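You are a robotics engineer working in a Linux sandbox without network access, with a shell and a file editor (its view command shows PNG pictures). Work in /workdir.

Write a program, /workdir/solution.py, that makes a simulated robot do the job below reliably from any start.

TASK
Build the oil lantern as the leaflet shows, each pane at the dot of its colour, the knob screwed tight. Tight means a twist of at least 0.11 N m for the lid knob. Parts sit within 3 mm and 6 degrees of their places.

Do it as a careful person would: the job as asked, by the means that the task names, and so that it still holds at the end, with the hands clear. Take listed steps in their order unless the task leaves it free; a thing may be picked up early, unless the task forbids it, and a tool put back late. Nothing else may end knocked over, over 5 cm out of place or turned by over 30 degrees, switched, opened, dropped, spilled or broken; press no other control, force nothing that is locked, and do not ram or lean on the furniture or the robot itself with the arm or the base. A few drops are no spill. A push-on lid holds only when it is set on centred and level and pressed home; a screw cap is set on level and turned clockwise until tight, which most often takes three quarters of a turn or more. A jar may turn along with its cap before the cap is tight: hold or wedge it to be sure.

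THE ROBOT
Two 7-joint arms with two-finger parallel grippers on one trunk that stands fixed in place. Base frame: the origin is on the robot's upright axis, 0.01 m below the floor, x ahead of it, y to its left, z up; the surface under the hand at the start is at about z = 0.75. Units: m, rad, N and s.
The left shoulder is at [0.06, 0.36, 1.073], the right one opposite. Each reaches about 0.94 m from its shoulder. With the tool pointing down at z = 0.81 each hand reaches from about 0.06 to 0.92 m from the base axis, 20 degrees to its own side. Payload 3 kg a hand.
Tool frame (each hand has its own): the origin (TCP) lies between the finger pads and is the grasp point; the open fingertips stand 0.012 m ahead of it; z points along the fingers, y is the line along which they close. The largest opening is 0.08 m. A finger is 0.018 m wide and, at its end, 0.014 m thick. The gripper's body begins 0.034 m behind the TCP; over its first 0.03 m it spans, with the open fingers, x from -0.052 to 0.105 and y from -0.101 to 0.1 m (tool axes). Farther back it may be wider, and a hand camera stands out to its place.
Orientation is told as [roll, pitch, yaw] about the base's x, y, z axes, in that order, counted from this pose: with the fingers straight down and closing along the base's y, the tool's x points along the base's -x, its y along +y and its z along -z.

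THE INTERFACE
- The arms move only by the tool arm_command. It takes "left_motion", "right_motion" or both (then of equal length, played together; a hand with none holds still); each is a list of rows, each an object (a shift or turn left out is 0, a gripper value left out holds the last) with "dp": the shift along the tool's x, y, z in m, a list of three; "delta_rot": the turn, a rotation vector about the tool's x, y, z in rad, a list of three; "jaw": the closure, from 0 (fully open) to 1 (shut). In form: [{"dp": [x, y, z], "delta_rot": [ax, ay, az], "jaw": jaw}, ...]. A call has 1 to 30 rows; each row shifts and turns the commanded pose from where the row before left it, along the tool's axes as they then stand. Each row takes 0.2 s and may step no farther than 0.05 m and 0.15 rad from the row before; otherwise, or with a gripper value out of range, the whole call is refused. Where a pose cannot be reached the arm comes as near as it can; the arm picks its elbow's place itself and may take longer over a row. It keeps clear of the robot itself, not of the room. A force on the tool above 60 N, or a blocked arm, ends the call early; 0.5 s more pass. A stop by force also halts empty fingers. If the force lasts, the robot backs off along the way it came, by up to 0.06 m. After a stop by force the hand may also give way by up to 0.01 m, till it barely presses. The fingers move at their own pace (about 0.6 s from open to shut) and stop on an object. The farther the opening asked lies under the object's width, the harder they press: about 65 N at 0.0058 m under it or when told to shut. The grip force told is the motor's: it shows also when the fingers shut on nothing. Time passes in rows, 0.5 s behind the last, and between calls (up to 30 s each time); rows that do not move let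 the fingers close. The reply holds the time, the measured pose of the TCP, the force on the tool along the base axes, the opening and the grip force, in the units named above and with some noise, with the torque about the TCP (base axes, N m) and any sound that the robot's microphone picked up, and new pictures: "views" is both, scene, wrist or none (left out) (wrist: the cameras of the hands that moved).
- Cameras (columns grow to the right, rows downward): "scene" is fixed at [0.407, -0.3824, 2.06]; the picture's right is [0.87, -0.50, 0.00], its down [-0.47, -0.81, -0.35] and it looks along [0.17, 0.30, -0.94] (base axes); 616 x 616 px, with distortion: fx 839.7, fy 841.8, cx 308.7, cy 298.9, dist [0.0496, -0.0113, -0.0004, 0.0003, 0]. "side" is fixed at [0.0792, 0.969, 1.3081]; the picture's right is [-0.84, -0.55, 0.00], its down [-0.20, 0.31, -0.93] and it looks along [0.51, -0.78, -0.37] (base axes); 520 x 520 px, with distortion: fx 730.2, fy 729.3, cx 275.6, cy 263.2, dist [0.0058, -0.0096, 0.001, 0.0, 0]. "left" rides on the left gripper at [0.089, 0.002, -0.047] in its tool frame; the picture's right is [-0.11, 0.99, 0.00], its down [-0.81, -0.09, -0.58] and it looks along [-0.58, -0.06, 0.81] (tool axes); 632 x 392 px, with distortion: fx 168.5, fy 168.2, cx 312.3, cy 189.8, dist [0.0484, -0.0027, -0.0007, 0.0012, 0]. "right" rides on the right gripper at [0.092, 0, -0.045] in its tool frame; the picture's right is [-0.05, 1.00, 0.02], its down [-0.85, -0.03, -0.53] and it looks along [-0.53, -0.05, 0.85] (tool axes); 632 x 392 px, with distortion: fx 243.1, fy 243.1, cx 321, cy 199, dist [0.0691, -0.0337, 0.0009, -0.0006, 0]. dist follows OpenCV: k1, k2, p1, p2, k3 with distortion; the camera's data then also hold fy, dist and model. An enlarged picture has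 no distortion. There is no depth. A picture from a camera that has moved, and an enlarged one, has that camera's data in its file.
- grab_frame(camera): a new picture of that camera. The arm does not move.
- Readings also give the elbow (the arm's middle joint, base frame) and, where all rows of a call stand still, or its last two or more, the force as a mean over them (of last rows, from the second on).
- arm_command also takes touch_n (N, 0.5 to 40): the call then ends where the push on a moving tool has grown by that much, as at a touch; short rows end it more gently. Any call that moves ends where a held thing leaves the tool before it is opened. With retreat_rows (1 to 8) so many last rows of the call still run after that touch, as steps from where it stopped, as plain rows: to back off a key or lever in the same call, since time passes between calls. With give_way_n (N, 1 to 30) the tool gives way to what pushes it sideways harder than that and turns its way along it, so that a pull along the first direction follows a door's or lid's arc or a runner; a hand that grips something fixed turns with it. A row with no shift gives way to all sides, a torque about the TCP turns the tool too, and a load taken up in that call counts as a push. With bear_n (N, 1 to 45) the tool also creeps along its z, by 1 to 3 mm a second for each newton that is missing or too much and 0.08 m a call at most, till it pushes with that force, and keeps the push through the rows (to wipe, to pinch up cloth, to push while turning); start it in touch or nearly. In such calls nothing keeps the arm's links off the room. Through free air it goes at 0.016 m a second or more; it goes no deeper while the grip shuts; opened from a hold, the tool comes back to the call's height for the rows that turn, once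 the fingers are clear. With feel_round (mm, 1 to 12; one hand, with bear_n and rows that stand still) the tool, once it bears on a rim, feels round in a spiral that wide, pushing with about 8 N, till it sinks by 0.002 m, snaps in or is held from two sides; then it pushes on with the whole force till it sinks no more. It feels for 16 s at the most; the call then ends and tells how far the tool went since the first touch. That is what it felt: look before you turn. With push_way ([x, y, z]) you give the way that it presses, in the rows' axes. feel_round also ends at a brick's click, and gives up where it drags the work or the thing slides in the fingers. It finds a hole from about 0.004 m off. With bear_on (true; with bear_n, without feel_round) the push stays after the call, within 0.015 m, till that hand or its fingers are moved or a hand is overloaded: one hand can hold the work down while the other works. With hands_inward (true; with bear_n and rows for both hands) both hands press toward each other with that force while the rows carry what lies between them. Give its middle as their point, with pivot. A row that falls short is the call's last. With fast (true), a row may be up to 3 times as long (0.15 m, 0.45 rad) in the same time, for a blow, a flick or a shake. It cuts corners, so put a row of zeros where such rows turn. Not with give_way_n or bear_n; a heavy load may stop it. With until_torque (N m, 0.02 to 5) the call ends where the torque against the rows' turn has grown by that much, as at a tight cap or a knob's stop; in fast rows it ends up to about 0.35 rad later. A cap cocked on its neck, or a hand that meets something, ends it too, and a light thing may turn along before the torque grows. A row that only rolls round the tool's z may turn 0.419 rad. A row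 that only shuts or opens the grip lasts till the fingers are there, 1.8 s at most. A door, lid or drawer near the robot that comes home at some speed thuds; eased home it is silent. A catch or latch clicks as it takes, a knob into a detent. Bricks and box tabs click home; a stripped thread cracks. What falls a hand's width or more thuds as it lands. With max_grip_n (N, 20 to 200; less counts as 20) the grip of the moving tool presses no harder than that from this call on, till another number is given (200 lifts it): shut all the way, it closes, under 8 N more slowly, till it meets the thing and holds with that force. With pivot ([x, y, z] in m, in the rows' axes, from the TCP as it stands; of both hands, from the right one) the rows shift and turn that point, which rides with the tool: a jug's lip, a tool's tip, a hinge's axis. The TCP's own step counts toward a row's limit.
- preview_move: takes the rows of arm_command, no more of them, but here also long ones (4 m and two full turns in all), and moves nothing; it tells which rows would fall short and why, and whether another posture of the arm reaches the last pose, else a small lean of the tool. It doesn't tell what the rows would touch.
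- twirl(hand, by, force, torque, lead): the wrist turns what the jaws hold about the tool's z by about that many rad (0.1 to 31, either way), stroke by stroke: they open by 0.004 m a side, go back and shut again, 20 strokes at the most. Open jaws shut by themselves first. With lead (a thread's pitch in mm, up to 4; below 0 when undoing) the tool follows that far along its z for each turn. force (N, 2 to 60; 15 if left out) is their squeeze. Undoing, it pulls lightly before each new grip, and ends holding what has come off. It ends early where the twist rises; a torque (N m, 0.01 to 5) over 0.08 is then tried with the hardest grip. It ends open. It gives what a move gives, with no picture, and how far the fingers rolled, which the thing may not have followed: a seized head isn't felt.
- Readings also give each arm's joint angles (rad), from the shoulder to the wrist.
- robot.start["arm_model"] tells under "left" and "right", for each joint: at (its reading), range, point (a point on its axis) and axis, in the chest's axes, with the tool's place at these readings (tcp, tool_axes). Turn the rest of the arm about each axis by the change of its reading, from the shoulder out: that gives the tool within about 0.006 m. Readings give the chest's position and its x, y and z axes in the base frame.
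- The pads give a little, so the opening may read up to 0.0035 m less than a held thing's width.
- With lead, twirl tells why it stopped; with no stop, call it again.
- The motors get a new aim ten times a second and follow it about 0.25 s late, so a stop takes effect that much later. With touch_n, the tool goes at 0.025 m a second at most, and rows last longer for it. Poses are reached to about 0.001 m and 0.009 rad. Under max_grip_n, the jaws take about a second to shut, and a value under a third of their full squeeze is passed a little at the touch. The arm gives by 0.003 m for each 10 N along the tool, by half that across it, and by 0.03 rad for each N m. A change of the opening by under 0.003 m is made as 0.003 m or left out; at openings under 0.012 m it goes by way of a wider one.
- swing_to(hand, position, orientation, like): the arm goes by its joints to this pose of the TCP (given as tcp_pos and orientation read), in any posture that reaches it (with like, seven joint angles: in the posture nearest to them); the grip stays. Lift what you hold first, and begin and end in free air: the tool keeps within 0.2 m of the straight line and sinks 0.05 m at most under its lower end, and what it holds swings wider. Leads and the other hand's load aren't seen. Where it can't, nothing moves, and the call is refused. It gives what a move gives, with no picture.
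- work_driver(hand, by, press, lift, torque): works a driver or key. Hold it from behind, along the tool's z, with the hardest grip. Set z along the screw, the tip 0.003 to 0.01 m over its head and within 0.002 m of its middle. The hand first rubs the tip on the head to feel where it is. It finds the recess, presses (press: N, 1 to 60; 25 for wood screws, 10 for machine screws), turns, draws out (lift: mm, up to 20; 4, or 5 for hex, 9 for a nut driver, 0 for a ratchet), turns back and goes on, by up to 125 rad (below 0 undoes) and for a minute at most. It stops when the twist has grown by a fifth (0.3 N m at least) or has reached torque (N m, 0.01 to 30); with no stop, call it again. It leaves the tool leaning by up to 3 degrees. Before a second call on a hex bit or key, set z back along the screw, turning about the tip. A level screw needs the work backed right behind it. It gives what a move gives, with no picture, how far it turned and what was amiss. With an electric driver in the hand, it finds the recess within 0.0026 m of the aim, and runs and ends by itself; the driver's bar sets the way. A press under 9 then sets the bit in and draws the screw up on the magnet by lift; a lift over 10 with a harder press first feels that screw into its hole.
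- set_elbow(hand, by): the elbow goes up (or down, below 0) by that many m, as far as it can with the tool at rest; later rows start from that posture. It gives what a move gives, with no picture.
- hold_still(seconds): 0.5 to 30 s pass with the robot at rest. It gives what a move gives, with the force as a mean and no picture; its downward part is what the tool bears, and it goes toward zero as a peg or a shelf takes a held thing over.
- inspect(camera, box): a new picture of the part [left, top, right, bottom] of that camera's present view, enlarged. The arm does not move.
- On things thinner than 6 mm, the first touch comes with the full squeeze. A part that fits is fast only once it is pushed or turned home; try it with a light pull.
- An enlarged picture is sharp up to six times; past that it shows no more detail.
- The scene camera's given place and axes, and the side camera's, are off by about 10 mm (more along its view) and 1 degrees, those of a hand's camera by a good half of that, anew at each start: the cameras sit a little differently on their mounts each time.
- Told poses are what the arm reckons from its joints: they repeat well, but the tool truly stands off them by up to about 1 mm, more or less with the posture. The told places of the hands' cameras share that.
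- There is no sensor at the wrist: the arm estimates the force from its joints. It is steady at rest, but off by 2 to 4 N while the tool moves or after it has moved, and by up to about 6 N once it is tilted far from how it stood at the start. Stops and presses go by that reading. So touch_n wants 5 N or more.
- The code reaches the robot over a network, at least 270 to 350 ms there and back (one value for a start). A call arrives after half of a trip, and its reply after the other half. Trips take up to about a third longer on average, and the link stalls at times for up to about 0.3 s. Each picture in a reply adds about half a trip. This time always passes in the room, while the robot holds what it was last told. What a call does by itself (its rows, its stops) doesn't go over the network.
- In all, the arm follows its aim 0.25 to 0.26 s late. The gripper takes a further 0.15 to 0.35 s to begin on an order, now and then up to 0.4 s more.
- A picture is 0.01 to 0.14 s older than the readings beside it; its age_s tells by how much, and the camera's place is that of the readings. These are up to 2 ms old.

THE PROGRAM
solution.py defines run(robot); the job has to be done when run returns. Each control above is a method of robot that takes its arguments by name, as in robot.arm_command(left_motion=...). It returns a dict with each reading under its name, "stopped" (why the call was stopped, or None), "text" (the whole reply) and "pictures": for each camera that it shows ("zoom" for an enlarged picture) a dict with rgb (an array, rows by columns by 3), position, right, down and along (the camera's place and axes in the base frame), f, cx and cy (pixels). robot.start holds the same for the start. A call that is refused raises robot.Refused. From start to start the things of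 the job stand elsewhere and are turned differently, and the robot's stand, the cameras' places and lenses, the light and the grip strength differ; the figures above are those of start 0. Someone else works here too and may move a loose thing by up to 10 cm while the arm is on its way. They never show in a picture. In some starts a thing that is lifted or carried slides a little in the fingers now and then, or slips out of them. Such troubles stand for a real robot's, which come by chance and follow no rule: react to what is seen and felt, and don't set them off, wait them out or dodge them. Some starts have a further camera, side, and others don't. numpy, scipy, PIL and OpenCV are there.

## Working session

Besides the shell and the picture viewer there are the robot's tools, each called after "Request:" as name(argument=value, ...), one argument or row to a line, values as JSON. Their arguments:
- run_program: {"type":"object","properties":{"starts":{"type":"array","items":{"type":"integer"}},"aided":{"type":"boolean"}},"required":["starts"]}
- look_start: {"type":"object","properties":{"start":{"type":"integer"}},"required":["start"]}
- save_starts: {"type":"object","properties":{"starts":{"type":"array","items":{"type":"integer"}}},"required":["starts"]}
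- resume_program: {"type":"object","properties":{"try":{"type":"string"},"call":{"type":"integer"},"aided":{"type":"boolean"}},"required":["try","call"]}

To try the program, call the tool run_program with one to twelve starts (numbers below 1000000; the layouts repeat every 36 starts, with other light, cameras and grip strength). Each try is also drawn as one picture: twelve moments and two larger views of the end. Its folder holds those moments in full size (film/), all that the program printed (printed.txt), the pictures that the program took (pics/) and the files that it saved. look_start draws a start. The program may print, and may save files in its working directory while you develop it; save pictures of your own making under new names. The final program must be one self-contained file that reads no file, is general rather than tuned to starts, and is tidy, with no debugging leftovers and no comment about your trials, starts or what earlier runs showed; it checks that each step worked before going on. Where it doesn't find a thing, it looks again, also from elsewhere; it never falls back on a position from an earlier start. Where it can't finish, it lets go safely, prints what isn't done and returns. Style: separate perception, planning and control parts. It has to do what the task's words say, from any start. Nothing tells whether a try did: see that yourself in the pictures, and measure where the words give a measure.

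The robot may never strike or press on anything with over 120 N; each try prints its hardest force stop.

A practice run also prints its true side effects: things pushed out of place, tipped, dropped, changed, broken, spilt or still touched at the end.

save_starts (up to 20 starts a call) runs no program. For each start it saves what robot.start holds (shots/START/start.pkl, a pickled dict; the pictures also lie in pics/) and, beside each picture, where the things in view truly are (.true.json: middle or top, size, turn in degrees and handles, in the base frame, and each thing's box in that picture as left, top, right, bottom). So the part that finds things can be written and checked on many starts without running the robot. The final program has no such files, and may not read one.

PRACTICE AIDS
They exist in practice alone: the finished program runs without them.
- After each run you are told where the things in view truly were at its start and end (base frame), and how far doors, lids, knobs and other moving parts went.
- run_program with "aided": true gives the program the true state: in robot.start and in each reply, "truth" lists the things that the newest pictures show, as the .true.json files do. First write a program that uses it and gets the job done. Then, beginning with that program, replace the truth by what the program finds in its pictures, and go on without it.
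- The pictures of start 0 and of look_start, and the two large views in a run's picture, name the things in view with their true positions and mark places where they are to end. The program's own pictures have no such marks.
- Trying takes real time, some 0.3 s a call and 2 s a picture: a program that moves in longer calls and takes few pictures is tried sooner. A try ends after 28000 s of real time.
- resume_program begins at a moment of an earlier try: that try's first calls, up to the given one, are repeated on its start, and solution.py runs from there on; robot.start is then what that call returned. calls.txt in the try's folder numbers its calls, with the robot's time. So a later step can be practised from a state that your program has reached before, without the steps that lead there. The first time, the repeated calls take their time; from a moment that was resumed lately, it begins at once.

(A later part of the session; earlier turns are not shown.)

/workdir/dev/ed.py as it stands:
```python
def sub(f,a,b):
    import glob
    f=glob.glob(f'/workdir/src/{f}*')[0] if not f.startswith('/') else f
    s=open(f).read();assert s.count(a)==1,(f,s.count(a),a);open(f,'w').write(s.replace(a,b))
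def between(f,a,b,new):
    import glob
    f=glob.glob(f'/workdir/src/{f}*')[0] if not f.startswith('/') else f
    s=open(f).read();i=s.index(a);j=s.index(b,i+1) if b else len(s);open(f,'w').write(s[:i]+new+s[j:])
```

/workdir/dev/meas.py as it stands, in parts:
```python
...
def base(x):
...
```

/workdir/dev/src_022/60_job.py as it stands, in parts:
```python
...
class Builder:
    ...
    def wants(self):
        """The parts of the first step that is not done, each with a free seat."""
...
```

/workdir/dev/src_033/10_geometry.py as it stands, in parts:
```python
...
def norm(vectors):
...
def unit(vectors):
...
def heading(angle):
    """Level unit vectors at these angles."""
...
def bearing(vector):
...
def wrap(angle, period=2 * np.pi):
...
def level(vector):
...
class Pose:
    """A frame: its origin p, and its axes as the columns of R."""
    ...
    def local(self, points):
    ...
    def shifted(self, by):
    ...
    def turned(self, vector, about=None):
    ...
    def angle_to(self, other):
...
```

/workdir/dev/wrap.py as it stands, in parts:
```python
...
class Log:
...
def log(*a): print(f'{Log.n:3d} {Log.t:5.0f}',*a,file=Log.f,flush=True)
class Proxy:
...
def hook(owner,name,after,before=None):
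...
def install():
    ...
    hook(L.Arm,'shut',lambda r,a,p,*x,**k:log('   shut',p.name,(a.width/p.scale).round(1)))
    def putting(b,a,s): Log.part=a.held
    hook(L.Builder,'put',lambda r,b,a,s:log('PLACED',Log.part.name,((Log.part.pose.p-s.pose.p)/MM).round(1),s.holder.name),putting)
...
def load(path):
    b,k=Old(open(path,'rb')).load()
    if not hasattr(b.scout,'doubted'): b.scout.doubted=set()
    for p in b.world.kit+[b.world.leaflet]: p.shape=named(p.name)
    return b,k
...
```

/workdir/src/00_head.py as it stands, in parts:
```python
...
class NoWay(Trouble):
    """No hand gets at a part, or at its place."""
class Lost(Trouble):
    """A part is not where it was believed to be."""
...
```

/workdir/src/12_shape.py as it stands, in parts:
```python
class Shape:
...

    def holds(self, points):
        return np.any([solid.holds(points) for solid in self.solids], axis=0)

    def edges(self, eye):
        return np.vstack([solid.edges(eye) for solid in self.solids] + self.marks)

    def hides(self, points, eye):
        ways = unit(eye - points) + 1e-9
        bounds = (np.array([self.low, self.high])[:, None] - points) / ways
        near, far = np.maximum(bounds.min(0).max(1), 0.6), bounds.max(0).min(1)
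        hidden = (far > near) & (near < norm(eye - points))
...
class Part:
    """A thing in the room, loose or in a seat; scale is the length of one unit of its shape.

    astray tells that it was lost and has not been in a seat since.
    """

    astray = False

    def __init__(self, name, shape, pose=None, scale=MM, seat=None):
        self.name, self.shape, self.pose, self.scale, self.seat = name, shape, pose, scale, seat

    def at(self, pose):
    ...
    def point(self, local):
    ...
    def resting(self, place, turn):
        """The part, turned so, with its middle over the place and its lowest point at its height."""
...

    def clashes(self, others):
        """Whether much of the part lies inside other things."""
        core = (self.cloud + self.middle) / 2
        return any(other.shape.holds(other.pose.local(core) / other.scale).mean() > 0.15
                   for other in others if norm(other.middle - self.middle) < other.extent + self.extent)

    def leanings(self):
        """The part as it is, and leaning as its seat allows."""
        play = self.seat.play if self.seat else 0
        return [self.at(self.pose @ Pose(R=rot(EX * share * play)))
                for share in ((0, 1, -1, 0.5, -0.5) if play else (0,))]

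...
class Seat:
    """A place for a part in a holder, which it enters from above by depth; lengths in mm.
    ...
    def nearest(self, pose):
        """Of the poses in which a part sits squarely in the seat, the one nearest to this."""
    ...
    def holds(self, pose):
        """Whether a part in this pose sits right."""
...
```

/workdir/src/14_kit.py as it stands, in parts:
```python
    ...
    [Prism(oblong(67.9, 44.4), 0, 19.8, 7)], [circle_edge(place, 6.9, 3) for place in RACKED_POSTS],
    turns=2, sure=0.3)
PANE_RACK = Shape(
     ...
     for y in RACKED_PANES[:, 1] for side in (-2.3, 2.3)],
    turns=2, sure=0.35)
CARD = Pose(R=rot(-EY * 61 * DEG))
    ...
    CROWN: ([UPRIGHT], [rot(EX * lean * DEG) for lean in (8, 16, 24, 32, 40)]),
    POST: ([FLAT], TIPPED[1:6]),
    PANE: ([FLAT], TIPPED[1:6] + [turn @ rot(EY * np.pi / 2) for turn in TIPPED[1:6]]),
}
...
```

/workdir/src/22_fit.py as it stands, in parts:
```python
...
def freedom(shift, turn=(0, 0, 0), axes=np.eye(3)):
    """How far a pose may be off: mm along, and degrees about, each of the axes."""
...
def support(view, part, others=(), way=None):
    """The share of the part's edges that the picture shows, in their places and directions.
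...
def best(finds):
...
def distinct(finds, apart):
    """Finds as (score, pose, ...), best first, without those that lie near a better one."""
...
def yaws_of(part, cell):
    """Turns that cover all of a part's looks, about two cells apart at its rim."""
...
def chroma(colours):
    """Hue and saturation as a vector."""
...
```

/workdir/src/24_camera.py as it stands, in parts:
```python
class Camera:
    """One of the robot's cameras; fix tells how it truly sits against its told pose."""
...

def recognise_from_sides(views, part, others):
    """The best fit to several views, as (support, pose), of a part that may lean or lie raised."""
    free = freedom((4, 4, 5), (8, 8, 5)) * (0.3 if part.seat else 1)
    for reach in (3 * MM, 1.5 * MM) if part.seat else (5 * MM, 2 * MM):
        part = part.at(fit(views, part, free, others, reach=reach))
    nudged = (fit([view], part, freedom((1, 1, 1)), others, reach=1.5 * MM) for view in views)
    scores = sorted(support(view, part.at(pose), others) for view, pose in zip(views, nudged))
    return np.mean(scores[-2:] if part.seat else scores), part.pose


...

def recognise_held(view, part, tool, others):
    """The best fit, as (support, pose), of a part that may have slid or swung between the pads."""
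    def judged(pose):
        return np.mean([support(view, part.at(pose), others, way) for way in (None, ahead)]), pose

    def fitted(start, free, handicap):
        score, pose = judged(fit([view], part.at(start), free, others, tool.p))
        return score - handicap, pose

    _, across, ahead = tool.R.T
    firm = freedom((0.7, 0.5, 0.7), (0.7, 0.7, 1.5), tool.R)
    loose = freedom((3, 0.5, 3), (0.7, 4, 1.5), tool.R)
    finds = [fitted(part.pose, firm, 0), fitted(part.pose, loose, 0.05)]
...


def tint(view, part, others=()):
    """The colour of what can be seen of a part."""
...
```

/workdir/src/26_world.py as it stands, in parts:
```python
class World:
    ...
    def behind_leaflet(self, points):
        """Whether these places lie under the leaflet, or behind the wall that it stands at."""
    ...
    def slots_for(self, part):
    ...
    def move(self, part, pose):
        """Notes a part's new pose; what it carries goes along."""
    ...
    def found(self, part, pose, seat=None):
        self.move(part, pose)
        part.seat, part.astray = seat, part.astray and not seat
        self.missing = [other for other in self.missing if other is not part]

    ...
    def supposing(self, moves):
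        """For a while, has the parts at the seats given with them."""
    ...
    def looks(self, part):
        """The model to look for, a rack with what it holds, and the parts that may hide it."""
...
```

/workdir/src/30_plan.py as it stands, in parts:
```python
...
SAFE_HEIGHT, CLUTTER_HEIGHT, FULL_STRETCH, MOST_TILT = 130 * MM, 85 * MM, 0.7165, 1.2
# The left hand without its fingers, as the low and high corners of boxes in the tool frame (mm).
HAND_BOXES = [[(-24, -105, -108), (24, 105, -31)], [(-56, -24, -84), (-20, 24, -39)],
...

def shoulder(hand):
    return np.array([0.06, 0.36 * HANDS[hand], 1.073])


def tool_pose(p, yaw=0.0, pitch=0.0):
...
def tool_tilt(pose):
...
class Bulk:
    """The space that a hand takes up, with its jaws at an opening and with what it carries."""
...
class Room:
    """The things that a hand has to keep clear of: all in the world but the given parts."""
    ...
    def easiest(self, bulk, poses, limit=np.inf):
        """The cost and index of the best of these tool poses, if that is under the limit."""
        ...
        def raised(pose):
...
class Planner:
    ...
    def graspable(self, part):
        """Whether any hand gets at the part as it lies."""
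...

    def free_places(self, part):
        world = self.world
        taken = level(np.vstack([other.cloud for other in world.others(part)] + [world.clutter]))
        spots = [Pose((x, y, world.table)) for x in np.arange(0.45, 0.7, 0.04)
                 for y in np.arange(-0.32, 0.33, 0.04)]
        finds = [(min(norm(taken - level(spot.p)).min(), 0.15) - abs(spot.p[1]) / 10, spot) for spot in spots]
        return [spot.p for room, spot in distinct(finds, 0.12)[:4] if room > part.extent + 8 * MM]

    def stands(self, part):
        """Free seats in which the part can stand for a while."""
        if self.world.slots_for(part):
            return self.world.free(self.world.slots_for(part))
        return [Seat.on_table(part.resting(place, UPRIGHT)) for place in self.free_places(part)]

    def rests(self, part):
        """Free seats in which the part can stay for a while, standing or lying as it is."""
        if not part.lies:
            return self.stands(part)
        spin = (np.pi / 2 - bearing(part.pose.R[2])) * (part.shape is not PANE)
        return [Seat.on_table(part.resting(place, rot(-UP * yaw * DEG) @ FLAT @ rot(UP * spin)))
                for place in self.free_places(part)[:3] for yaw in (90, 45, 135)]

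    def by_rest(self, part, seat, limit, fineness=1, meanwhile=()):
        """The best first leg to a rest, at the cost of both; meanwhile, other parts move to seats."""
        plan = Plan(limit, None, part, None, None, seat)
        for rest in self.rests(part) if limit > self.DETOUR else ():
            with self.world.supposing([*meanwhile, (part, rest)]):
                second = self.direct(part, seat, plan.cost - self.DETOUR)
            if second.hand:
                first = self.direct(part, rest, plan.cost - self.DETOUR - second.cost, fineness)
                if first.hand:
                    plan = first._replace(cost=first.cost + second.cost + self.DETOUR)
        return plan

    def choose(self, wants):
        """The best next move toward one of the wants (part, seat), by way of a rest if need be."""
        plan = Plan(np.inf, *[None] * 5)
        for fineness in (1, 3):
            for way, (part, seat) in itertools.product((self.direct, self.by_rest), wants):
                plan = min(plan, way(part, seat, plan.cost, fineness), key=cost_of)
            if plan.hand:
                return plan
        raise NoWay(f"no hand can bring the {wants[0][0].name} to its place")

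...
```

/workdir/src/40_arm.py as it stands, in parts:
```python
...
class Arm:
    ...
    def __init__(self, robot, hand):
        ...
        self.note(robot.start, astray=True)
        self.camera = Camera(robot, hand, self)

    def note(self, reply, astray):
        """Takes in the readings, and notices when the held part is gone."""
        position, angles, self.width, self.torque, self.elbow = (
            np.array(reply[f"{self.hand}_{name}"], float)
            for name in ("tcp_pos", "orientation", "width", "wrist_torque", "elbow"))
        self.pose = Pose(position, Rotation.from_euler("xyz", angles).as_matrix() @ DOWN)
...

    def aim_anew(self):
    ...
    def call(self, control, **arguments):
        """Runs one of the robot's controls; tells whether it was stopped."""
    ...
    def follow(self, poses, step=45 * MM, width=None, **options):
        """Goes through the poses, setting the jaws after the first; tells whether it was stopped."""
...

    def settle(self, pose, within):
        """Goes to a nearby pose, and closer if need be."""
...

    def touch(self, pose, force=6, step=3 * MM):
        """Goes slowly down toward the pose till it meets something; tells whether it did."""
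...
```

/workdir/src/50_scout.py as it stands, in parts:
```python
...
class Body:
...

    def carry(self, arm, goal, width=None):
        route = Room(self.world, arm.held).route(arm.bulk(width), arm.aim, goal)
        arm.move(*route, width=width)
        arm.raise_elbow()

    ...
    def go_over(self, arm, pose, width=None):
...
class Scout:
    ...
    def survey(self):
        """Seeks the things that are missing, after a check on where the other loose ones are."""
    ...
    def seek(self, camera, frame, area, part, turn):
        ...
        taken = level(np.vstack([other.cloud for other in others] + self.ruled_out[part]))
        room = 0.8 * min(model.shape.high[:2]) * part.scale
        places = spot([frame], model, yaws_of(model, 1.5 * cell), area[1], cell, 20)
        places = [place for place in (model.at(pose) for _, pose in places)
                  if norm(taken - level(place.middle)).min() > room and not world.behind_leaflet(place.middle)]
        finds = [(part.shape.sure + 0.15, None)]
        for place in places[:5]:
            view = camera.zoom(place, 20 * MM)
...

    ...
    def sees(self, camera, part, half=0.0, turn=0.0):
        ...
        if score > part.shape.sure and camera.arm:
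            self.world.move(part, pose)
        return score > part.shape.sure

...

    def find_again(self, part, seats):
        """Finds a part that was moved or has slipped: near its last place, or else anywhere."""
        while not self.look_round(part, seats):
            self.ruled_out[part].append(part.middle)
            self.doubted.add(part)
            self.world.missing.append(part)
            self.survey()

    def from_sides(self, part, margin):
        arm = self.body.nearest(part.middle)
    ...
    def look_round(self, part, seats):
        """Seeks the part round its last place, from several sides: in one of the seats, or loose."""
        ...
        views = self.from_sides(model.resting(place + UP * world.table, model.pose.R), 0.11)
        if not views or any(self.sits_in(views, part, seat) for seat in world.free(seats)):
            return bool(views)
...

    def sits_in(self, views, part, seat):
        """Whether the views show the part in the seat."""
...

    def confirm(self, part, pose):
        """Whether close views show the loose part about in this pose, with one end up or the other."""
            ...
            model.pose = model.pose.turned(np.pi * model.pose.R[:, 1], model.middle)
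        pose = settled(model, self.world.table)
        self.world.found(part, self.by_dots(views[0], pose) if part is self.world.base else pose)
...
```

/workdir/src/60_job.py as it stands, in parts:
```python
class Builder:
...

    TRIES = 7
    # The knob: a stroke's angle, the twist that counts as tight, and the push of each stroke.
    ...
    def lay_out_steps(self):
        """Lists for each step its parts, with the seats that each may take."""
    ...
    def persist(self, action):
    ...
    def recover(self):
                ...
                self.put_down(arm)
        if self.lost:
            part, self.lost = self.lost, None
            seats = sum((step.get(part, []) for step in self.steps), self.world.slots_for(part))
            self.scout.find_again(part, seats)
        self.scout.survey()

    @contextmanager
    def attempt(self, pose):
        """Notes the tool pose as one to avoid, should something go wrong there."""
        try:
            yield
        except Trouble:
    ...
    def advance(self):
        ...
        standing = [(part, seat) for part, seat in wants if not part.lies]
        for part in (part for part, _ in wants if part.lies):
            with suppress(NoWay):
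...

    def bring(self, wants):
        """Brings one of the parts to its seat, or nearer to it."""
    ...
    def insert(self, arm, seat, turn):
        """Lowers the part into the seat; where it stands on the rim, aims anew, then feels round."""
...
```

```bash
cd /workdir/dev && python - <<'E'
from ed import *
sub('14',"turns=2, sure=0.35)","turns=2, sure=0.3)")
sub('14',"""    POST: ([FLAT], TIPPED[1:6]),
    PANE: ([FLAT], TIPPED[1:6] + [turn @ rot(EY * np.pi / 2) for turn in TIPPED[1:6]]),""","""    POST: ([FLAT], TIPPED[:6]),
    PANE: ([FLAT], TIPPED[:6] + [turn @ rot(EY * np.pi / 2) for turn in TIPPED[:6]]),""")
# colours
between('24','def recognise_from_sides(','def recognise_held(','''def colour_match(views, part, others):
    """How well the views agree that a post is dark or that a pane has its hue, from 0.4 to 1."""
    def agrees(view):
        colour = tint(view, part, others)
        hues = {name: chroma(colour) @ heading(hue * DEG)[:2] for name, hue in HUES.items()}
        return colour.max() < 110 if kind == "post" else hues[kind] == max(*hues.values(), 0.25)

    kind = part.name.removesuffix(" pane")
    return min(0.4 + np.mean([agrees(view) for view in views]), 1) if kind in ("post", *HUES) else 1


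def recognise_from_sides(views, part, others):
    """The best fit to several views, as (support, pose), of a part that may lean or lie raised."""
    free = freedom((4, 4, 5), (8, 8, 5)) * (0.3 if part.seat else 1)
    for reach in (3 * MM, 1.5 * MM) if part.seat else (5 * MM, 2 * MM):
        part = part.at(fit(views, part, free, others, reach=reach))
    nudged = (fit([view], part, freedom((1, 1, 1)), others, reach=1.5 * MM) for view in views)
    scores = sorted(support(view, part.at(pose), others) for view, pose in zip(views, nudged))
    score = np.mean(scores[-2:] if part.seat else scores) * colour_match(views, part, others)
    # Upside down a round part shows little but its outline, which fits an upright one too.
    return score - 0.17 * (part.shape.round and part.pose.lean > 150 * DEG), part.pose


def search(views, starts, others, half):
    """Fits, as (support, pose), at the likeliest places for a loose part near any of the starts."""
    finds = []
    for start in starts:
        cell = np.clip(start.extent / 20, 1.2 * MM, 2.5 * MM)
        finds += spot(views, start, yaws_of(start, 1.3 * cell), half, cell, 6)
    places = (starts[0].at(pose) for _, pose in sorted(finds, key=lambda find: -find[0]))
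    places = (place for place in places
              if not place.clashes(others) and colour_match(views, place, others) > 0.5)
    return [recognise_from_sides(views, place, others) for place in itertools.islice(places, 12)]


def settled(part, table):
    """The part's pose, made exact where it shows the part resting flat, or on the table."""
    up = part.pose.R[2]
    face = max([UP, -UP, *([EY, -EY] if part.shape is PANE else [unit(level(up))])], key=up.dot)
    if norm(face - up) < 4 * DEG:
        part = part.at(part.pose.turned(np.cross(part.pose.R @ face, UP), part.middle))
    return part.pose.shifted(UP * (table - part.floor) * (part.floor < table + 4 * MM))


''')
# scout
sub('50',"""                  if norm(taken - level(place.middle)).min() > room and not world.behind_leaflet(place.middle)]
""","""                  if norm(taken - level(place.middle)).min() > room
                  and not world.behind_leaflet(place.middle) and colour_match([frame], place, others) > 0.5]
""")
sub('50',"room = 0.8 * min(model.shape.high[:2]) * part.scale","room = 0.8 * max(min(model.shape.high[:2]), 9) * part.scale")
sub('50',"            self.world.move(part, pose)\n        return score","            self.world.move(part, settled(part.at(pose), self.world.table) if part.lies else pose)\n        return score")
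between('50','    def find_again(','    def from_sides(','''    def find_again(self, part, seats):
        """Finds a part that was moved or has slipped near its last place, or else notes it as missing."""
        if not self.look_round(part, seats):
            self.ruled_out[part].append(part.middle)
            self.doubted.add(part)
            self.world.missing.append(part)
            raise Lost(part)

''')
sub('50',"""        if not views or any(self.sits_in(views, part, seat) for seat in world.free(seats)):""","""        if not views or self.sits_in(views, part, world.free(seats)):""")
between('50','    def sits_in(','    def confirm(','''    def sits_in(self, views, part, seats):
        """Whether the views show the part in one of the seats."""
        world, finds = self.world, [(part.shape.sure, None, None)]
        seats = [seat for seat in seats if norm(level(seat.pose.p - part.middle)) < 60 * MM]
        for root in {seat.holder.root for seat in seats}:
            model, others = world.looks(root)
            world.move(root, fit(views, model, freedom((2, 2, 1), (0, 0, 2)), others, reach=4 * MM))
        for seat in seats:
            shape = ROD if part.shape is POST and not seat.turns else part.shape
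            for start in Part(part.name, shape, seat.nearest(part.pose), part.scale, seat).leanings():
                score, pose = recognise_from_sides(views, start, world.others(part))
                finds.append((score * seat.holds(pose), pose, seat))
        _, pose, seat = best(finds)
        if seat:
            world.found(part, pose, seat)
        return bool(seat)

''')
sub('50',"pose = settled(model, self.world.table)","pose = settled(part.at(model.pose), self.world.table)")
sub('26',"part.seat, part.astray = seat, part.astray and not seat","part.seat, part.astray = seat, part.lies and not seat")
sub('12','    astray tells that it was lost and has not been in a seat since.','    astray tells that it is lost, or has fallen over and not been stood up since.')
sub('50','''    def carry(self, arm, goal, width=None):
''','''    def carry(self, arm, goal, width=None):
        arm.unwind(self.world.table + 0.33)
''')
# arm
sub('40',"""        position, angles, self.width, self.torque, self.elbow = (""","""        position, angles, self.width, self.torque, self.elbow, self.joints = (""")
sub('40','"wrist_torque", "elbow"))','"wrist_torque", "elbow", "joint angles"))')
sub('40',"""        self.camera = Camera(robot, hand, self)
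""","""        self.camera, self.easy_joints = Camera(robot, hand, self), self.joints.tolist()
""")
sub('40','''    def settle(self''','''    def unwind(self, height):
        """If the forearm has rolled over, rises and swings back into an easy posture at this height."""
        if abs(self.joints[4]) > 1.85:
            self.follow([self.aim.shifted(UP * max(height - self.aim.p[2], 0))])
            outward = level(self.pose.p - shoulder(self.hand))
            place = level(shoulder(self.hand)) + 0.5 * unit(outward) + UP * height
            self.call(self.robot.swing_to, hand=self.hand, position=place.tolist(),
                      orientation=[0, 0, float(bearing(outward))], like=self.easy_joints)
            self.aim_anew()

    def settle(self''')
sub('40','''    @contextmanager
    def bearing_down''','''    def wipe(self, pose, shift):
        """Sets the fingertips down at the pose, draws them along with a light push, and rises."""
        self.touch(pose.shifted(-8 * MM * UP))
        self.follow([self.aim.shifted(shift)], 4 * MM, bear_n=8, push_way=(-UP @ self.aim.R).tolist())
        self.aim_anew()
        self.move(self.aim.shifted(35 * MM * UP), step=9 * MM)

    @contextmanager
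    def bearing_down''')
# planner
between('30','    def free_places(','    def by_rest(','''    def free_places(self, part):
        """The roomiest places on the table that have room for the part."""
        world = self.world
        taken = level(np.vstack([other.cloud for other in world.others(part)] + [world.clutter]))
        xs, ys = (np.arange(low, high, 0.03) for low, high in OPEN_TABLE.T)
        spots = [Pose((x, y, world.table)) for x in xs for y in ys]
        finds = [(norm(taken - level(spot.p)).min(), spot) for spot in spots]
        finds = [(min(room, 0.13) - norm(spot.p[:2] - (0.58, 0)) / 8, spot)
                 for room, spot in finds if room > part.extent + 8 * MM]
        return [spot.p for _, spot in distinct(finds, 0.1)[:4]]

    def on_table(self, part, turn, yaws=(0,)):
        return [Seat.on_table(part.resting(place, rot(UP * yaw * DEG) @ turn))
                for place in self.free_places(part) for yaw in yaws]

    def stands(self, part):
        """Free seats in which the part can stand, or from which it tips toward standing."""
        if self.world.slots_for(part):
            return self.world.free(self.world.slots_for(part))
        lean = max(part.pose.lean - MOST_RIGHTING, 0)
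        return self.on_table(part, rot(EX * lean), (0, 90, 180, 270) if lean else (0,))

    def rests(self, part):
        """Free seats in which the part can stay for a while, standing or lying as it is."""
        if not part.lies or part.shape.round:
            return self.stands(part)
        spin = (np.pi / 2 - bearing(part.pose.R[2])) * (part.shape is not PANE)
        return self.on_table(part, FLAT @ rot(UP * spin), (0, -60, -120, -180))

    def dragging(self, part):
        """How shut fingers draw a fallen part into the open: the hand, its pose on the part, the shift."""
        def overlap(shift):
            return sum(other.holds(part.cloud + shift).sum() for other in near)

        world, room = self.world, Room(self.world, part)
        near = [other for other in world.others(part) if norm(other.middle - part.middle) < other.extent + 0.2]
        axis, top = bearing(part.pose.R[:, 2]), part.middle + UP * part.shape.high[1] * part.scale
        turns = range(0, 360, 30) if part.shape is PANE else (0, 180, 15, -15, 165, 195)
        tools = [tool_pose(top + UP * abs(pitch) * 9 * MM, yaw * DEG, pitch) @ Pose(-12 * MM * UP)
                 for yaw in range(0, 360, 15) for pitch in (0, 0.3, -0.3, 0.6, -0.6)]
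        for length, turn in itertools.product((40, 70, 100, 140), turns):
            shift = heading(axis + turn * DEG) * length * MM
            place = level(part.middle + shift) + UP * world.table
            if off_table(place) > off_table(part.middle) or any(
                    overlap(shift * share / length) > overlap(0) + 3 for share in range(10, length + 1, 10)):
                continue
            flat = part.resting(place, rot(UP * (axis + np.pi / 2)) @ FLAT)
            with world.supposing([(part, Seat.on_table(flat))]):
                freed = not flat.clashes(near) and self.graspable(part)
            for hand in sorted(HANDS, key=lambda hand: norm(top - shoulder(hand))) if freed else ():
                bulk = Bulk(hand, 0)
                clear = [tool for tool in tools if room.easiest(bulk, [tool.shifted(shift)])[0] < np.inf]
                cost, k = room.easiest(bulk, clear)
                if cost < np.inf:
                    return hand, clear[k], shift
        raise NoWay(f"no hand gets at the fallen {part.name}")

''')
sub('30','''# The left hand without''','''MOST_RIGHTING = 75 * DEG
# The low and high corners of the table's middle part, where things may be set down.
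OPEN_TABLE = np.array([(0.42, -0.32), (0.76, 0.42)])
# The left hand without''')
sub('30','''def shoulder(hand):''','''def off_table(point):
    return norm(point[:2] - np.clip(point[:2], *OPEN_TABLE))


def shoulder(hand):''')
between('12','    def clashes(','    def leanings(','''    def holds(self, points):
        return self.shape.holds(self.pose.local(points) / self.scale)

    def clashes(self, others):
        """Whether much of the part lies inside other things."""
        core = (self.cloud + self.middle) / 2
        return any(other.holds(core).mean() > 0.15
                   for other in others if norm(other.middle - self.middle) < other.extent + self.extent)

''')
# job
between('60','        if self.lost:\n','    @contextmanager','''        self.scout.survey()
        if self.lost:
            seats = sum((step.get(self.lost, []) for step in self.steps), self.world.slots_for(self.lost))
            self.scout.find_again(self.lost, seats)
            self.lost = None

''')
between('60','        for part in (part for part, _ in wants if part.lies):','    def bring(','''        fallen = [part for part, _ in wants if part.lies]
        for part in filter(self.planner.graspable, fallen):
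            with suppress(NoWay):
                return self.bring([(part, stand) for stand in self.planner.stands(part)])
        try:
            self.bring(standing)
        except NoWay:
            if not fallen:
                raise
            self.drag(fallen[0])

    def drag(self, part):
        """Draws a fallen part to where a hand gets at it."""
        hand, tool, shift = self.planner.dragging(part)
        self.body.go_over(self.body.arms[hand], tool, 0)
        self.world.mishaps.append(tool)
        self.body.arms[hand].wipe(tool, shift)
        self.world.move(part, part.pose.shifted(shift / 2))
        self.lost = part

''')
sub('30','''raise NoWay(f"no hand can bring the {wants[0][0].name} to its place")''','''raise NoWay("no hand can bring the next part to its place")''')
sub('60',"TRIES = 7","TRIES = 8")
sub('/workdir/dev/wrap.py',"    def putting(","    hook(L.Planner,'dragging',lambda r,s,p:log('NUDGE',p.name,r[0],r[1].p,round(L.tool_tilt(r[1])/DEG),r[2],f'{Log.dt:.0f}s'))\n    hook(L.Arm,'wipe',lambda r,a,p,s:log('   wiped',a.pose.p))\n    def putting(")
E
cat > t26.py <<'E'
from lib import *
import wrap as W
for run,snap in zip(sys.argv[1::2],sys.argv[2::2]):
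  b,_=W.load(f'/workdir/runs/{run}/snap/{snap}.pkl');w=b.world;P=b.planner
  for part in [p for p in w.kit if p.lies and p not in w.missing]:
    part.pose=settled(part,w.table);t=time.time()
    try:
        if P.graspable(part): p=P.choose([(part,s) for s in P.stands(part)]);r=(round(p.cost),p.hand,p.seat.holder.name,round(p.seat.pose.lean/DEG),round(tool_tilt(part.pose@p.grip)/DEG))
        else: h,tool,s=P.dragging(part);r=('drag',h,round(tool_tilt(tool)/DEG),s)
    except NoWay as e: r=e
    print(run[-2:],part.name,round(part.pose.lean/DEG),r,round(time.time()-t),flush=True)
E
timeout 570 python t26.py 034_start40 382 036_start73 1484 036_start75 629 036_start77 624 036_start79 557 036_start80 1196
```

```text
40 post 90 ('drag', 'left', 0, array([ 0.025, -0.031,  0.   ])) 3
73 cup 180 (8, 'right', 'table', 105, 45) 47
73 post 90 no hand gets at the fallen post 5
73 post 90 no hand gets at the fallen post 1
73 purple pane 90 (16, 'left', 'table', 90, 0) 5
75 post 90 (8, 'left', 'post rack', 0, 45) 17
75 blue pane 90 (12, 'right', 'pane rack', 0, 45) 5
75 yellow pane 90 no hand gets at the fallen yellow pane 1
75 green pane 90 (10, 'right', 'pane rack', 0, 45) 2
77 dish 180 (10, 'right', 'table', 105, 15) 72
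77 green pane 82 ('drag', 'left', 17, array([0.039, 0.009, 0.   ])) 1
79 post 90 ('drag', 'right', 17, array([-0.036,  0.018,  0.   ])) 5
79 post 90 (8, 'right', 'post rack', 0, 45) 12
80 post 90 (9, 'right', 'post rack', 0, 45) 23
80 red pane 90 no hand gets at the fallen red pane 1
80 yellow pane 90 no hand gets at the fallen yellow pane 0
```

```bash
cd /workdir/dev && python - <<'E'
from ed import *
sub('30',"(0.76, 0.42)])","(0.82, 0.42)])")
sub('30',"off_table(part.middle) or any(","off_table(part.middle) + 10 * MM or any(")
sub('30',"if limit > self.DETOUR else ():","if limit > self.DETOUR and seat.depth else ():")
E
timeout 570 python t26.py 036_start75 629 036_start77 624  036_start80 1196 | grep -e dish -e yellow; ls ../runs/036_start{75,77}/snap | tr '\n' ' '
cat > /workdir/solution.py <<'E'
import sys,os; sys.path.insert(0,'/workdir/dev')
import wrap
from wrap import L
R={'40':('033_start40',371),'75':('036_start75',629),'77':('036_start77',148)}
def job(b):
    w=b.world;b.lay_out_steps()
    for step in b.steps:
        for p,seats in step.items():
            if p.seat and p.root is w.base: p.seat=min(seats,key=lambda s:L.norm(s.pose.p-p.pose.p))
    for p in w.kit:
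        if p.lies: p.pose=L.settled(p,w.table)
    for _ in range(14):
        if not b.lost and not any(p.lies for p in w.kit): break
        b.persist(b.advance)
    b.persist(b.advance)
def run(robot): wrap.run(robot,resume=R[os.getcwd().split('start')[-1]],job=job)
E
```

```text
75 yellow pane 90 no hand gets at the fallen yellow pane 2
77 dish 180 (10, 'right', 'table', 105, 15) 6
80 yellow pane 90 no hand gets at the fallen yellow pane 0
../runs/036_start75/snap: 0.pkl 100.pkl 110.pkl 146.pkl 174.pkl 201.pkl 236.pkl 251.pkl 293.pkl 306.pkl 339.pkl 362.pkl 376.pkl 414.pkl 436.pkl 449.pkl 487.pkl 515.pkl 525.pkl 564.pkl 574.pkl 606.pkl 629.pkl 652.pkl 661.pkl 701.pkl 731.pkl 742.pkl 782.pkl 82.pkl 88.pkl  ../runs/036_start77/snap: 0.pkl 100.pkl 122.pkl 135.pkl 148.pkl 161.pkl 197.pkl 226.pkl 259.pkl 272.pkl 291.pkl 328.pkl 352.pkl 386.pkl 397.pkl 435.pkl 460.pkl 470.pkl 515.pkl 556.pkl 566.pkl 598.pkl 624.pkl 647.pkl 674.pkl 686.pkl 727.pkl 754.pkl 79.pkl 87.pkl 
```

Request:
resume_program(
  try="036_start75",
  call=629,
  aided=true,
)

```text
start 75: the program ran to its end; ended at 1376 s after 0 calls; force stops 0; side effects: the hand isn't clear of ol post2; picture: runs/037_start75/film.png
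truly, at the start (base frame, m): grooved post middle [0.63, 0.182, 0.796], turned 67.0 degrees; grooved post middle [0.656, 0.14, 0.796], turned 34.0 degrees; grooved post middle [0.67, 0.208, 0.796], turned -83.0 degrees; grooved post middle [0.697, 0.166, 0.796], turned -169.0 degrees; grooved post middle [0.71, 0.234, 0.796], turned -37.0 degrees; grooved post middle [0.737, 0.192, 0.796], turned 145.0 degrees; red pane middle [0.778, -0.22, 0.78], turned 79.0 degrees; orange pane middle [0.643, -0.193, 0.78], turned 79.0 degrees; yellow pane middle [0.677, -0.2, 0.78], turned 79.0 degrees; green pane middle [0.609, -0.186, 0.78], turned 79.0 degrees; blue pane middle [0.744, -0.213, 0.78], turned -101.0 degrees; purple pane middle [0.71, -0.206, 0.78], turned -101.0 degrees; drip dish middle [0.811, 0.166, 0.743], turned -125.0 degrees; candle cup middle [0.805, -0.005, 0.746], turned -34.0 degrees; votive candle middle [0.885, 0.28, 0.752], turned -49.0 degrees; lantern crown middle [0.539, -0.344, 0.74], turned -88.0 degrees
truly, at the end (base frame, m): grooved post middle [0.717, -0.021, 0.792], turned -14.0 degrees; grooved post middle [0.701, 0.036, 0.792], turned -75.0 degrees; grooved post middle [0.644, 0.051, 0.792], turned -135.0 degrees; grooved post middle [0.619, -0.049, 0.792], turned -134.0 degrees; grooved post middle [0.676, -0.064, 0.792], turned 46.0 degrees; grooved post middle [0.449, -0.196, 0.744], turned -90.0 degrees; red pane middle [0.623, 0.03, 0.791], turned 46.0 degrees; orange pane middle [0.611, -0.021, 0.791], turned 106.0 degrees; yellow pane middle [0.745, -0.056, 0.746], turned -53.0 degrees; green pane middle [0.531, 0.32, 0.736], turned 90.0 degrees; blue pane middle [0.45, 0.039, 0.736], turned -45.0 degrees; purple pane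 middle [0.673, 0.043, 0.791], turned -15.0 degrees; drip dish middle [0.66, -0.006, 0.754], turned 169.0 degrees; candle cup middle [0.661, -0.007, 0.762], turned 56.0 degrees; votive candle middle [0.661, -0.007, 0.771], turned -168.0 degrees; lantern crown middle [0.539, -0.344, 0.74], turned -88.0 degrees
```

Request:
resume_program(
  try="036_start77",
  call=148,
  aided=true,
)

```text
start 77: the program ran to its end; ended at 355 s after 0 calls; force stops 0; side effects: ol drip was dropped, not set down; picture: runs/038_start77/film.png
truly, at the start (base frame, m): grooved post middle [0.619, -0.127, 0.793], turned 141.0 degrees; grooved post middle [0.615, -0.178, 0.793], turned -93.0 degrees; grooved post middle [0.668, -0.131, 0.793], turned 31.0 degrees; grooved post middle [0.664, -0.181, 0.793], turned -108.0 degrees; grooved post middle [0.717, -0.134, 0.793], turned 27.0 degrees; grooved post middle [0.713, -0.185, 0.793], turned -62.0 degrees; red pane middle [0.54, 0.189, 0.777], turned 103.0 degrees; orange pane middle [0.642, 0.213, 0.777], turned 103.0 degrees; yellow pane middle [0.608, 0.205, 0.777], turned -77.0 degrees; green pane middle [0.711, 0.23, 0.777], turned 103.0 degrees; blue pane middle [0.574, 0.197, 0.777], turned -77.0 degrees; purple pane middle [0.677, 0.221, 0.777], turned 103.0 degrees; drip dish middle [0.801, -0.293, 0.739], turned 56.0 degrees; candle cup middle [0.762, 0.258, 0.743], turned 166.0 degrees; votive candle middle [0.707, 0.375, 0.748], turned 167.0 degrees; lantern crown middle [0.558, -0.302, 0.736], turned 128.0 degrees
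truly, at the end (base frame, m): grooved post middle [0.619, -0.127, 0.793], turned 141.0 degrees; grooved post middle [0.615, -0.178, 0.793], turned -93.0 degrees; grooved post middle [0.668, -0.131, 0.793], turned 31.0 degrees; grooved post middle [0.664, -0.181, 0.793], turned -108.0 degrees; grooved post middle [0.716, -0.134, 0.793], turned 28.0 degrees; grooved post middle [0.713, -0.185, 0.793], turned -62.0 degrees; red pane middle [0.54, 0.189, 0.777], turned 103.0 degrees; orange pane middle [0.642, 0.213, 0.777], turned 103.0 degrees; yellow pane middle [0.608, 0.205, 0.777], turned -77.0 degrees; green pane middle [0.711, 0.23, 0.777], turned 103.0 degrees; blue pane middle [0.574, 0.197, 0.777], turned -77.0 degrees; purple pane middle [0.677, 0.221, 0.777], turned 103.0 degrees; drip dish middle [0.782, -0.101, 0.739], turned 175.0 degrees; candle cup middle [0.762, 0.258, 0.743], turned 166.0 degrees; votive candle middle [0.707, 0.375, 0.748], turned 167.0 degrees; lantern crown middle [0.558, -0.302, 0.736], turned 128.0 degrees
```

Request:
resume_program(
  try="033_start40",
  call=371,
  aided=true,
)

```text
start 40: the program ran to its end; ended at 702 s after 0 calls; force stops 0; side effects: none; picture: runs/039_start40/film.png
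truly, at the start (base frame, m): grooved post middle [0.64, 0.15, 0.798], turned -158.0 degrees; grooved post middle [0.63, 0.102, 0.798], turned -31.0 degrees; grooved post middle [0.686, 0.141, 0.798], turned 62.0 degrees; grooved post middle [0.676, 0.093, 0.798], turned 169.0 degrees; grooved post middle [0.732, 0.132, 0.798], turned -171.0 degrees; grooved post middle [0.722, 0.084, 0.798], turned 84.0 degrees; red pane middle [0.623, -0.267, 0.783], turned -127.0 degrees; orange pane middle [0.569, -0.227, 0.783], turned -127.0 degrees; yellow pane middle [0.516, -0.187, 0.783], turned 53.0 degrees; green pane middle [0.542, -0.207, 0.783], turned -127.0 degrees; blue pane middle [0.596, -0.247, 0.783], turned -127.0 degrees; purple pane middle [0.65, -0.287, 0.783], turned 53.0 degrees; drip dish middle [0.801, 0.047, 0.746], turned -101.0 degrees; candle cup middle [0.685, 0.204, 0.75], turned 24.0 degrees; votive candle middle [0.8, -0.356, 0.755], turned 47.0 degrees; lantern crown middle [0.497, -0.344, 0.744], turned -115.0 degrees
truly, at the end (base frame, m): grooved post middle [0.693, -0.11, 0.795], turned -34.0 degrees; grooved post middle [0.697, -0.052, 0.795], turned 26.0 degrees; grooved post middle [0.726, 0.027, 0.748], turned 53.0 degrees; grooved post middle [0.65, -0.02, 0.795], turned -153.0 degrees; grooved post middle [0.598, -0.045, 0.795], turned 146.0 degrees; grooved post middle [0.641, -0.135, 0.795], turned 26.0 degrees; red pane middle [0.623, -0.267, 0.783], turned -127.0 degrees; orange pane middle [0.569, -0.227, 0.783], turned -127.0 degrees; yellow pane middle [0.516, -0.187, 0.783], turned 53.0 degrees; green pane middle [0.542, -0.207, 0.783], turned -127.0 degrees; blue pane middle [0.596, -0.247, 0.783], turned -127.0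 degrees; purple pane middle [0.65, -0.287, 0.783], turned 53.0 degrees; drip dish middle [0.646, -0.077, 0.757], turned 120.0 degrees; candle cup middle [0.646, -0.076, 0.765], turned -26.0 degrees; votive candle middle [0.646, -0.077, 0.774], turned 147.0 degrees; lantern crown middle [0.497, -0.344, 0.744], turned -115.0 degrees
```

```bash
cd /workdir/dev; for r in 037 038 039; do python ev.py $r 900; done
```

```text
037_start75 AttributeError: 'Arm' object has no attribute 'joints' 629     0 real 18 cpu 19
038_start77 148<no hand can bring next part to its place> nudge AttributeError: 'Arm' object has no attribute 'joints' 148     0 real 23 cpu 23
039_start40 AttributeError: 'Arm' object has no attribute 'joints' 371     0 real 0 cpu 1
```

```bash
cd /workdir/dev && python - <<'E'
from ed import *
sub('/workdir/dev/wrap.py',"    if not hasattr(b.scout,'doubted')","""    for a in b.body.arms.values():
        if not hasattr(a,'joints'): a.joints=np.zeros(7);a.easy_joints=[0,0,0,2.1,0,1,0]
    if not hasattr(b.scout,'doubted')""")
sub('30',"if limit > self.DETOUR and seat.depth else ():","if limit > self.DETOUR else ():")
between('30','        if not part.lies or part.shape.round:','    def dragging(','''        if not part.lies:
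            return self.stands(part)
        if part.shape.round:
            return self.on_table(part, flattened(part))
        spin = (np.pi / 2 - bearing(part.pose.R[2])) * (part.shape is not PANE)
        return self.on_table(part, FLAT @ rot(UP * spin), (0, -60, -120, -180))

''')
between('24','def settled(','def recognise_held(','''def flattened(part):
    """The part's axes, once it has sunk onto the face or side that is nearest to the table."""
    up = part.pose.R[2]
    face = part.pose.R @ max([UP, -UP, *([EY, -EY] if part.shape is PANE else [unit(level(up))])], key=up.dot)
    return rot(unit(np.cross(face, UP)) * np.arccos(min(face[2], 1))) @ part.pose.R


def settled(part, table):
    """The part's pose, made exact where it shows the part resting flat, or on the table."""
    flat = Pose(R=flattened(part))
    turn = flat.R if part.pose.angle_to(flat) < 4 * DEG else part.pose.R
    floor = table if part.floor < table + 4 * MM else part.floor
    return part.resting(level(part.middle) + UP * floor, turn).pose


''')
sub('30',"""        axis, top = bearing(part.pose.R[:, 2]), part.middle + UP * part.shape.high[1] * part.scale
        turns = range(0, 360, 30) if part.shape is PANE else (0, 180, 15, -15, 165, 195)
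""","""        plumb = part.middle + np.linspace(part.extent, -part.extent, 400)[:, None] * UP
        axis, top = bearing(part.pose.R[:, 2]), plumb[part.holds(plumb).argmax()]
        turns = (0, 180, 15, -15, 165, 195) if part.shape is POST else range(0, 360, 30)
""")
sub('30',"flat = part.resting(place, rot(UP * (axis + np.pi / 2)) @ FLAT)","flat = part.resting(place, flattened(part))")
E
cat > t27.py <<'E'
from lib import *
import wrap as W,collections
for run,snap in(('036_start75',629),('036_start80',1196)):
  b,_=W.load(f'/workdir/runs/{run}/snap/{snap}.pkl');w=world=b.world;P=b.planner
  part=[p for p in w.panes if 'yellow' in p.name][0];print(part.pose.R[2],part.middle-w.base.pose.p)
  near=w.others(part);axis=bearing(part.pose.R[:,2])
  ov=lambda s:sum(o.holds(part.cloud+s).sum() for o in near)
  for turn in range(0,360,30):
    shift=heading(axis+turn*DEG)*0.07;place=level(part.middle+shift)+UP*w.table;flat=part.resting(place,flattened(part))
    o=[int(ov(shift*k/7)) for k in range(8)]
    with w.supposing([(part,Seat.on_table(flat))]): g=P.graspable(part)
    print(round(bearing(shift)/DEG),o,round(off_table(place),3),flat.clashes(near),g)
E
python t27.py
```

```text
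[-0.351  0.936  0.005] [ 0.086 -0.052  0.01 ]
-132 [0, 0, 1, 0, 0, 0, 0, 0] 0.0 False False
-102 [0, 0, 0, 0, 0, 0, 0, 0] 0.0 False False
-72 [0, 0, 0, 0, 0, 0, 0, 0] 0.0 False False
-42 [0, 0, 0, 0, 0, 0, 0, 0] 0.0 False False
-12 [0, 0, 0, 0, 0, 0, 0, 0] 0.0 False False
18 [0, 0, 0, 0, 0, 0, 0, 0] 0.0 False False
48 [0, 0, 0, 0, 0, 0, 0, 0] 0.0 False False
78 [0, 1, 3, 14, 26, 38, 28, 29] 0.0 False True
108 [0, 2, 19, 28, 28, 37, 74, 88] 0.0 True False
138 [0, 3, 24, 28, 38, 105, 146, 190] 0.0 True False
168 [0, 2, 35, 63, 56, 70, 139, 150] 0.0 True False
-162 [0, 1, 7, 25, 37, 29, 31, 27] 0.0 True False
[0.681 0.732 0.007] [ 0.085 -0.061  0.018]
-154 [2, 2, 2, 2, 9, 4, 2, 2] 0.0 True False
-124 [2, 4, 11, 20, 45, 58, 121, 121] 0.0 True False
-94 [2, 9, 20, 35, 78, 81, 85, 118] 0.0 True False
-64 [2, 11, 25, 70, 70, 68, 68, 61] 0.0 True False
-34 [2, 9, 22, 41, 64, 66, 54, 102] 0.008 False False
-4 [2, 4, 13, 25, 23, 59, 76, 92] 0.02 True False
26 [2, 4, 2, 0, 0, 13, 72, 88] 0.014 True False
56 [2, 32, 34, 36, 25, 0, 0, 5] 0.0 False False
86 [2, 42, 52, 60, 58, 61, 53, 53] 0.0 False False
116 [2, 49, 62, 67, 72, 77, 91, 96] 0.0 True False
146 [2, 50, 68, 78, 86, 105, 123, 143] 0.0 True False
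176 [2, 46, 63, 79, 93, 121, 120, 133] 0.0 True False
```

```bash
cd /workdir/dev && python - <<'E'
from ed import *
between('30','    def dragging(','    def by_rest(','''    def slides(self, part):
        """Shifts and turns by which a fallen part can slide over the table to where a hand gets at it."""
        def slid(share):
            return part.at(part.pose.turned(UP * spin * share, part.middle).shifted(shift * share))

        def overlap(moved):
            return sum(other.holds(moved.cloud).sum() for other in near)

        world, axis = self.world, bearing(part.pose.R[:, 2])
        near = [other for other in world.others(part) if norm(other.middle - part.middle) < other.extent + 0.2]
        ways = (0, 180, 15, -15, 165, 195) if part.shape is POST else range(0, 360, 30)
        for spin, length, way in itertools.product((0, 0.8, -0.8), (45, 75, 110, 150), ways):
            shift = heading(axis + way * DEG) * length * MM
            end = part.resting(level(part.middle + shift) + UP * world.table, flattened(slid(1)))
            blocked = (overlap(slid(gone / length)) > overlap(part) + 3 for gone in range(10, length + 6, 10))
            if off_table(end.middle) < off_table(part.middle) + 10 * MM and not any(blocked):
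                with world.supposing([(part, Seat.on_table(end))]):
                    freed = not end.clashes(near) and self.graspable(part)
                if freed:
                    yield shift, spin

    def dragging(self, part):
        """How shut fingers draw a fallen part into the open: the hand, and its first and last pose."""
        room = Room(self.world, part)
        plumb = part.middle + np.linspace(part.extent, -part.extent, 400)[:, None] * UP
        top = plumb[part.holds(plumb).argmax()]
        tools = [tool_pose(top + UP * abs(pitch) * 9 * MM, yaw * DEG, pitch) @ Pose(-12 * MM * UP)
                 for yaw in range(0, 360, 15) for pitch in (0, 0.3, -0.3, 0.6, -0.6)]
        starts = [(room.easiest(Bulk(hand, 0), [tool])[0], hand, tool) for hand in HANDS for tool in tools]
        starts = sorted((start for start in starts if start[0] < np.inf), key=lambda start: start[0])
        for shift, spin in self.slides(part):
            for _, hand, tool in starts:
                way = [tool.turned(UP * spin * share, top).shifted(shift * share) for share in (0.35, 0.7, 1)]
                if all(room.easiest(Bulk(hand, 0), [pose])[0] < np.inf for pose in way):
                    return hand, tool, way[-1]
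        raise NoWay(f"no hand gets at the fallen {part.name}")

''')
between('40','    def wipe(','    @contextmanager\n    def bearing_down','''    def wipe(self, start, end):
        """Sets the fingertips down at the start, draws them to the end with a light push, and rises."""
        self.touch(start.shifted(-8 * MM * UP))
        self.follow([Pose(level(end.p) + UP * self.aim.p[2], end.R)], 4 * MM, bear_n=8,
                    push_way=(-UP @ self.aim.R).tolist())
        self.aim_anew()
        self.move(self.aim.shifted(35 * MM * UP), step=9 * MM)

''')
between('60','        hand, tool, shift = self.planner.dragging','    def bring(','''        hand, start, end = self.planner.dragging(part)
        self.world.mishaps.append(start)
        self.body.go_over(self.body.arms[hand], start, 0)
        self.lost = part
        self.body.arms[hand].wipe(start, end)
        self.world.move(part, part.pose.shifted((end.p - start.p) / 2))

''')
sub('/workdir/dev/wrap.py',"round(L.tool_tilt(r[1])/DEG),r[2],","round(L.tool_tilt(r[1])/DEG),r[2].p,round(r[1].angle_to(r[2]),1),")
E
timeout 570 python t26.py 036_start75 629 036_start77 148 | grep -e dish -e yellow
```

```text
75 yellow pane 90 ('drag', 'right', 17, <lib.Pose object at 0x7f72d3d01fd0>) 5
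77 dish 180 (15, 'right', 'table', 180, 5) 129
```

Request:
resume_program(
  try="036_start75",
  call=629,
  aided=true,
)

```text
start 75: the program ran to its end; ended at 2197 s after 368 calls; force stops 0; side effects: ol post5 is still touched; picture: runs/040_start75/film.png
truly, at the start (base frame, m): grooved post middle [0.63, 0.182, 0.796], turned 67.0 degrees; grooved post middle [0.656, 0.14, 0.796], turned 34.0 degrees; grooved post middle [0.67, 0.208, 0.796], turned -83.0 degrees; grooved post middle [0.697, 0.166, 0.796], turned -169.0 degrees; grooved post middle [0.71, 0.234, 0.796], turned -37.0 degrees; grooved post middle [0.737, 0.192, 0.796], turned 145.0 degrees; red pane middle [0.778, -0.22, 0.78], turned 79.0 degrees; orange pane middle [0.643, -0.193, 0.78], turned 79.0 degrees; yellow pane middle [0.677, -0.2, 0.78], turned 79.0 degrees; green pane middle [0.609, -0.186, 0.78], turned 79.0 degrees; blue pane middle [0.744, -0.213, 0.78], turned -101.0 degrees; purple pane middle [0.71, -0.206, 0.78], turned -101.0 degrees; drip dish middle [0.811, 0.166, 0.743], turned -125.0 degrees; candle cup middle [0.805, -0.005, 0.746], turned -34.0 degrees; votive candle middle [0.885, 0.28, 0.752], turned -49.0 degrees; lantern crown middle [0.539, -0.344, 0.74], turned -88.0 degrees
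truly, at the end (base frame, m): grooved post middle [0.717, -0.022, 0.792], turned -14.0 degrees; grooved post middle [0.702, 0.036, 0.792], turned -74.0 degrees; grooved post middle [0.645, 0.051, 0.792], turned -134.0 degrees; grooved post middle [0.619, -0.05, 0.792], turned -134.0 degrees; grooved post middle [0.676, -0.064, 0.792], turned 46.0 degrees; grooved post middle [0.602, 0.009, 0.871], turned 165.0 degrees; red pane middle [0.625, 0.029, 0.791], turned 46.0 degrees; orange pane middle [0.611, -0.021, 0.791], turned 106.0 degrees; yellow pane middle [0.747, -0.057, 0.746], turned -52.0 degrees; green pane middle [0.531, 0.32, 0.736], turned 90.0 degrees; blue pane middle [0.45, 0.039, 0.736], turned -45.0 degrees; purple pane middle [0.674, 0.043, 0.791], turned -15.0 degrees; drip dish middle [0.661, -0.007, 0.754], turned 169.0 degrees; candle cup middle [0.662, -0.007, 0.762], turned 56.0 degrees; votive candle middle [0.661, -0.007, 0.771], turned -168.0 degrees; lantern crown middle [0.539, -0.344, 0.74], turned -88.0 degrees
```

Request:
resume_program(
  try="036_start77",
  call=148,
  aided=true,
)

```text
start 77: the program did not end by itself; ended at 575 s after 58 calls; force stops 0; side effects: none; picture: runs/041_start77/film.png
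truly, at the start (base frame, m): grooved post middle [0.619, -0.127, 0.793], turned 141.0 degrees; grooved post middle [0.615, -0.178, 0.793], turned -93.0 degrees; grooved post middle [0.668, -0.131, 0.793], turned 31.0 degrees; grooved post middle [0.664, -0.181, 0.793], turned -108.0 degrees; grooved post middle [0.717, -0.134, 0.793], turned 27.0 degrees; grooved post middle [0.713, -0.185, 0.793], turned -62.0 degrees; red pane middle [0.54, 0.189, 0.777], turned 103.0 degrees; orange pane middle [0.642, 0.213, 0.777], turned 103.0 degrees; yellow pane middle [0.608, 0.205, 0.777], turned -77.0 degrees; green pane middle [0.711, 0.23, 0.777], turned 103.0 degrees; blue pane middle [0.574, 0.197, 0.777], turned -77.0 degrees; purple pane middle [0.677, 0.221, 0.777], turned 103.0 degrees; drip dish middle [0.801, -0.293, 0.739], turned 56.0 degrees; candle cup middle [0.762, 0.258, 0.743], turned 166.0 degrees; votive candle middle [0.707, 0.375, 0.748], turned 167.0 degrees; lantern crown middle [0.558, -0.302, 0.736], turned 128.0 degrees
truly, at the end (base frame, m): grooved post middle [0.619, -0.127, 0.793], turned 141.0 degrees; grooved post middle [0.615, -0.178, 0.793], turned -93.0 degrees; grooved post middle [0.668, -0.131, 0.793], turned 31.0 degrees; grooved post middle [0.664, -0.181, 0.793], turned -108.0 degrees; grooved post middle [0.716, -0.134, 0.793], turned 28.0 degrees; grooved post middle [0.713, -0.185, 0.793], turned -62.0 degrees; red pane middle [0.54, 0.189, 0.777], turned 103.0 degrees; orange pane middle [0.642, 0.213, 0.777], turned 103.0 degrees; yellow pane middle [0.608, 0.205, 0.777], turned -77.0 degrees; green pane middle [0.711, 0.23, 0.777], turned 103.0 degrees; blue pane middle [0.574, 0.197, 0.777], turned -77.0 degrees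; purple pane middle [0.677, 0.221, 0.777], turned 103.0 degrees; drip dish middle [0.482, -0.034, 0.739], turned 110.0 degrees; candle cup middle [0.762, 0.258, 0.743], turned 166.0 degrees; votive candle middle [0.707, 0.375, 0.748], turned 167.0 degrees; lantern crown middle [0.558, -0.302, 0.736], turned 128.0 degrees
```

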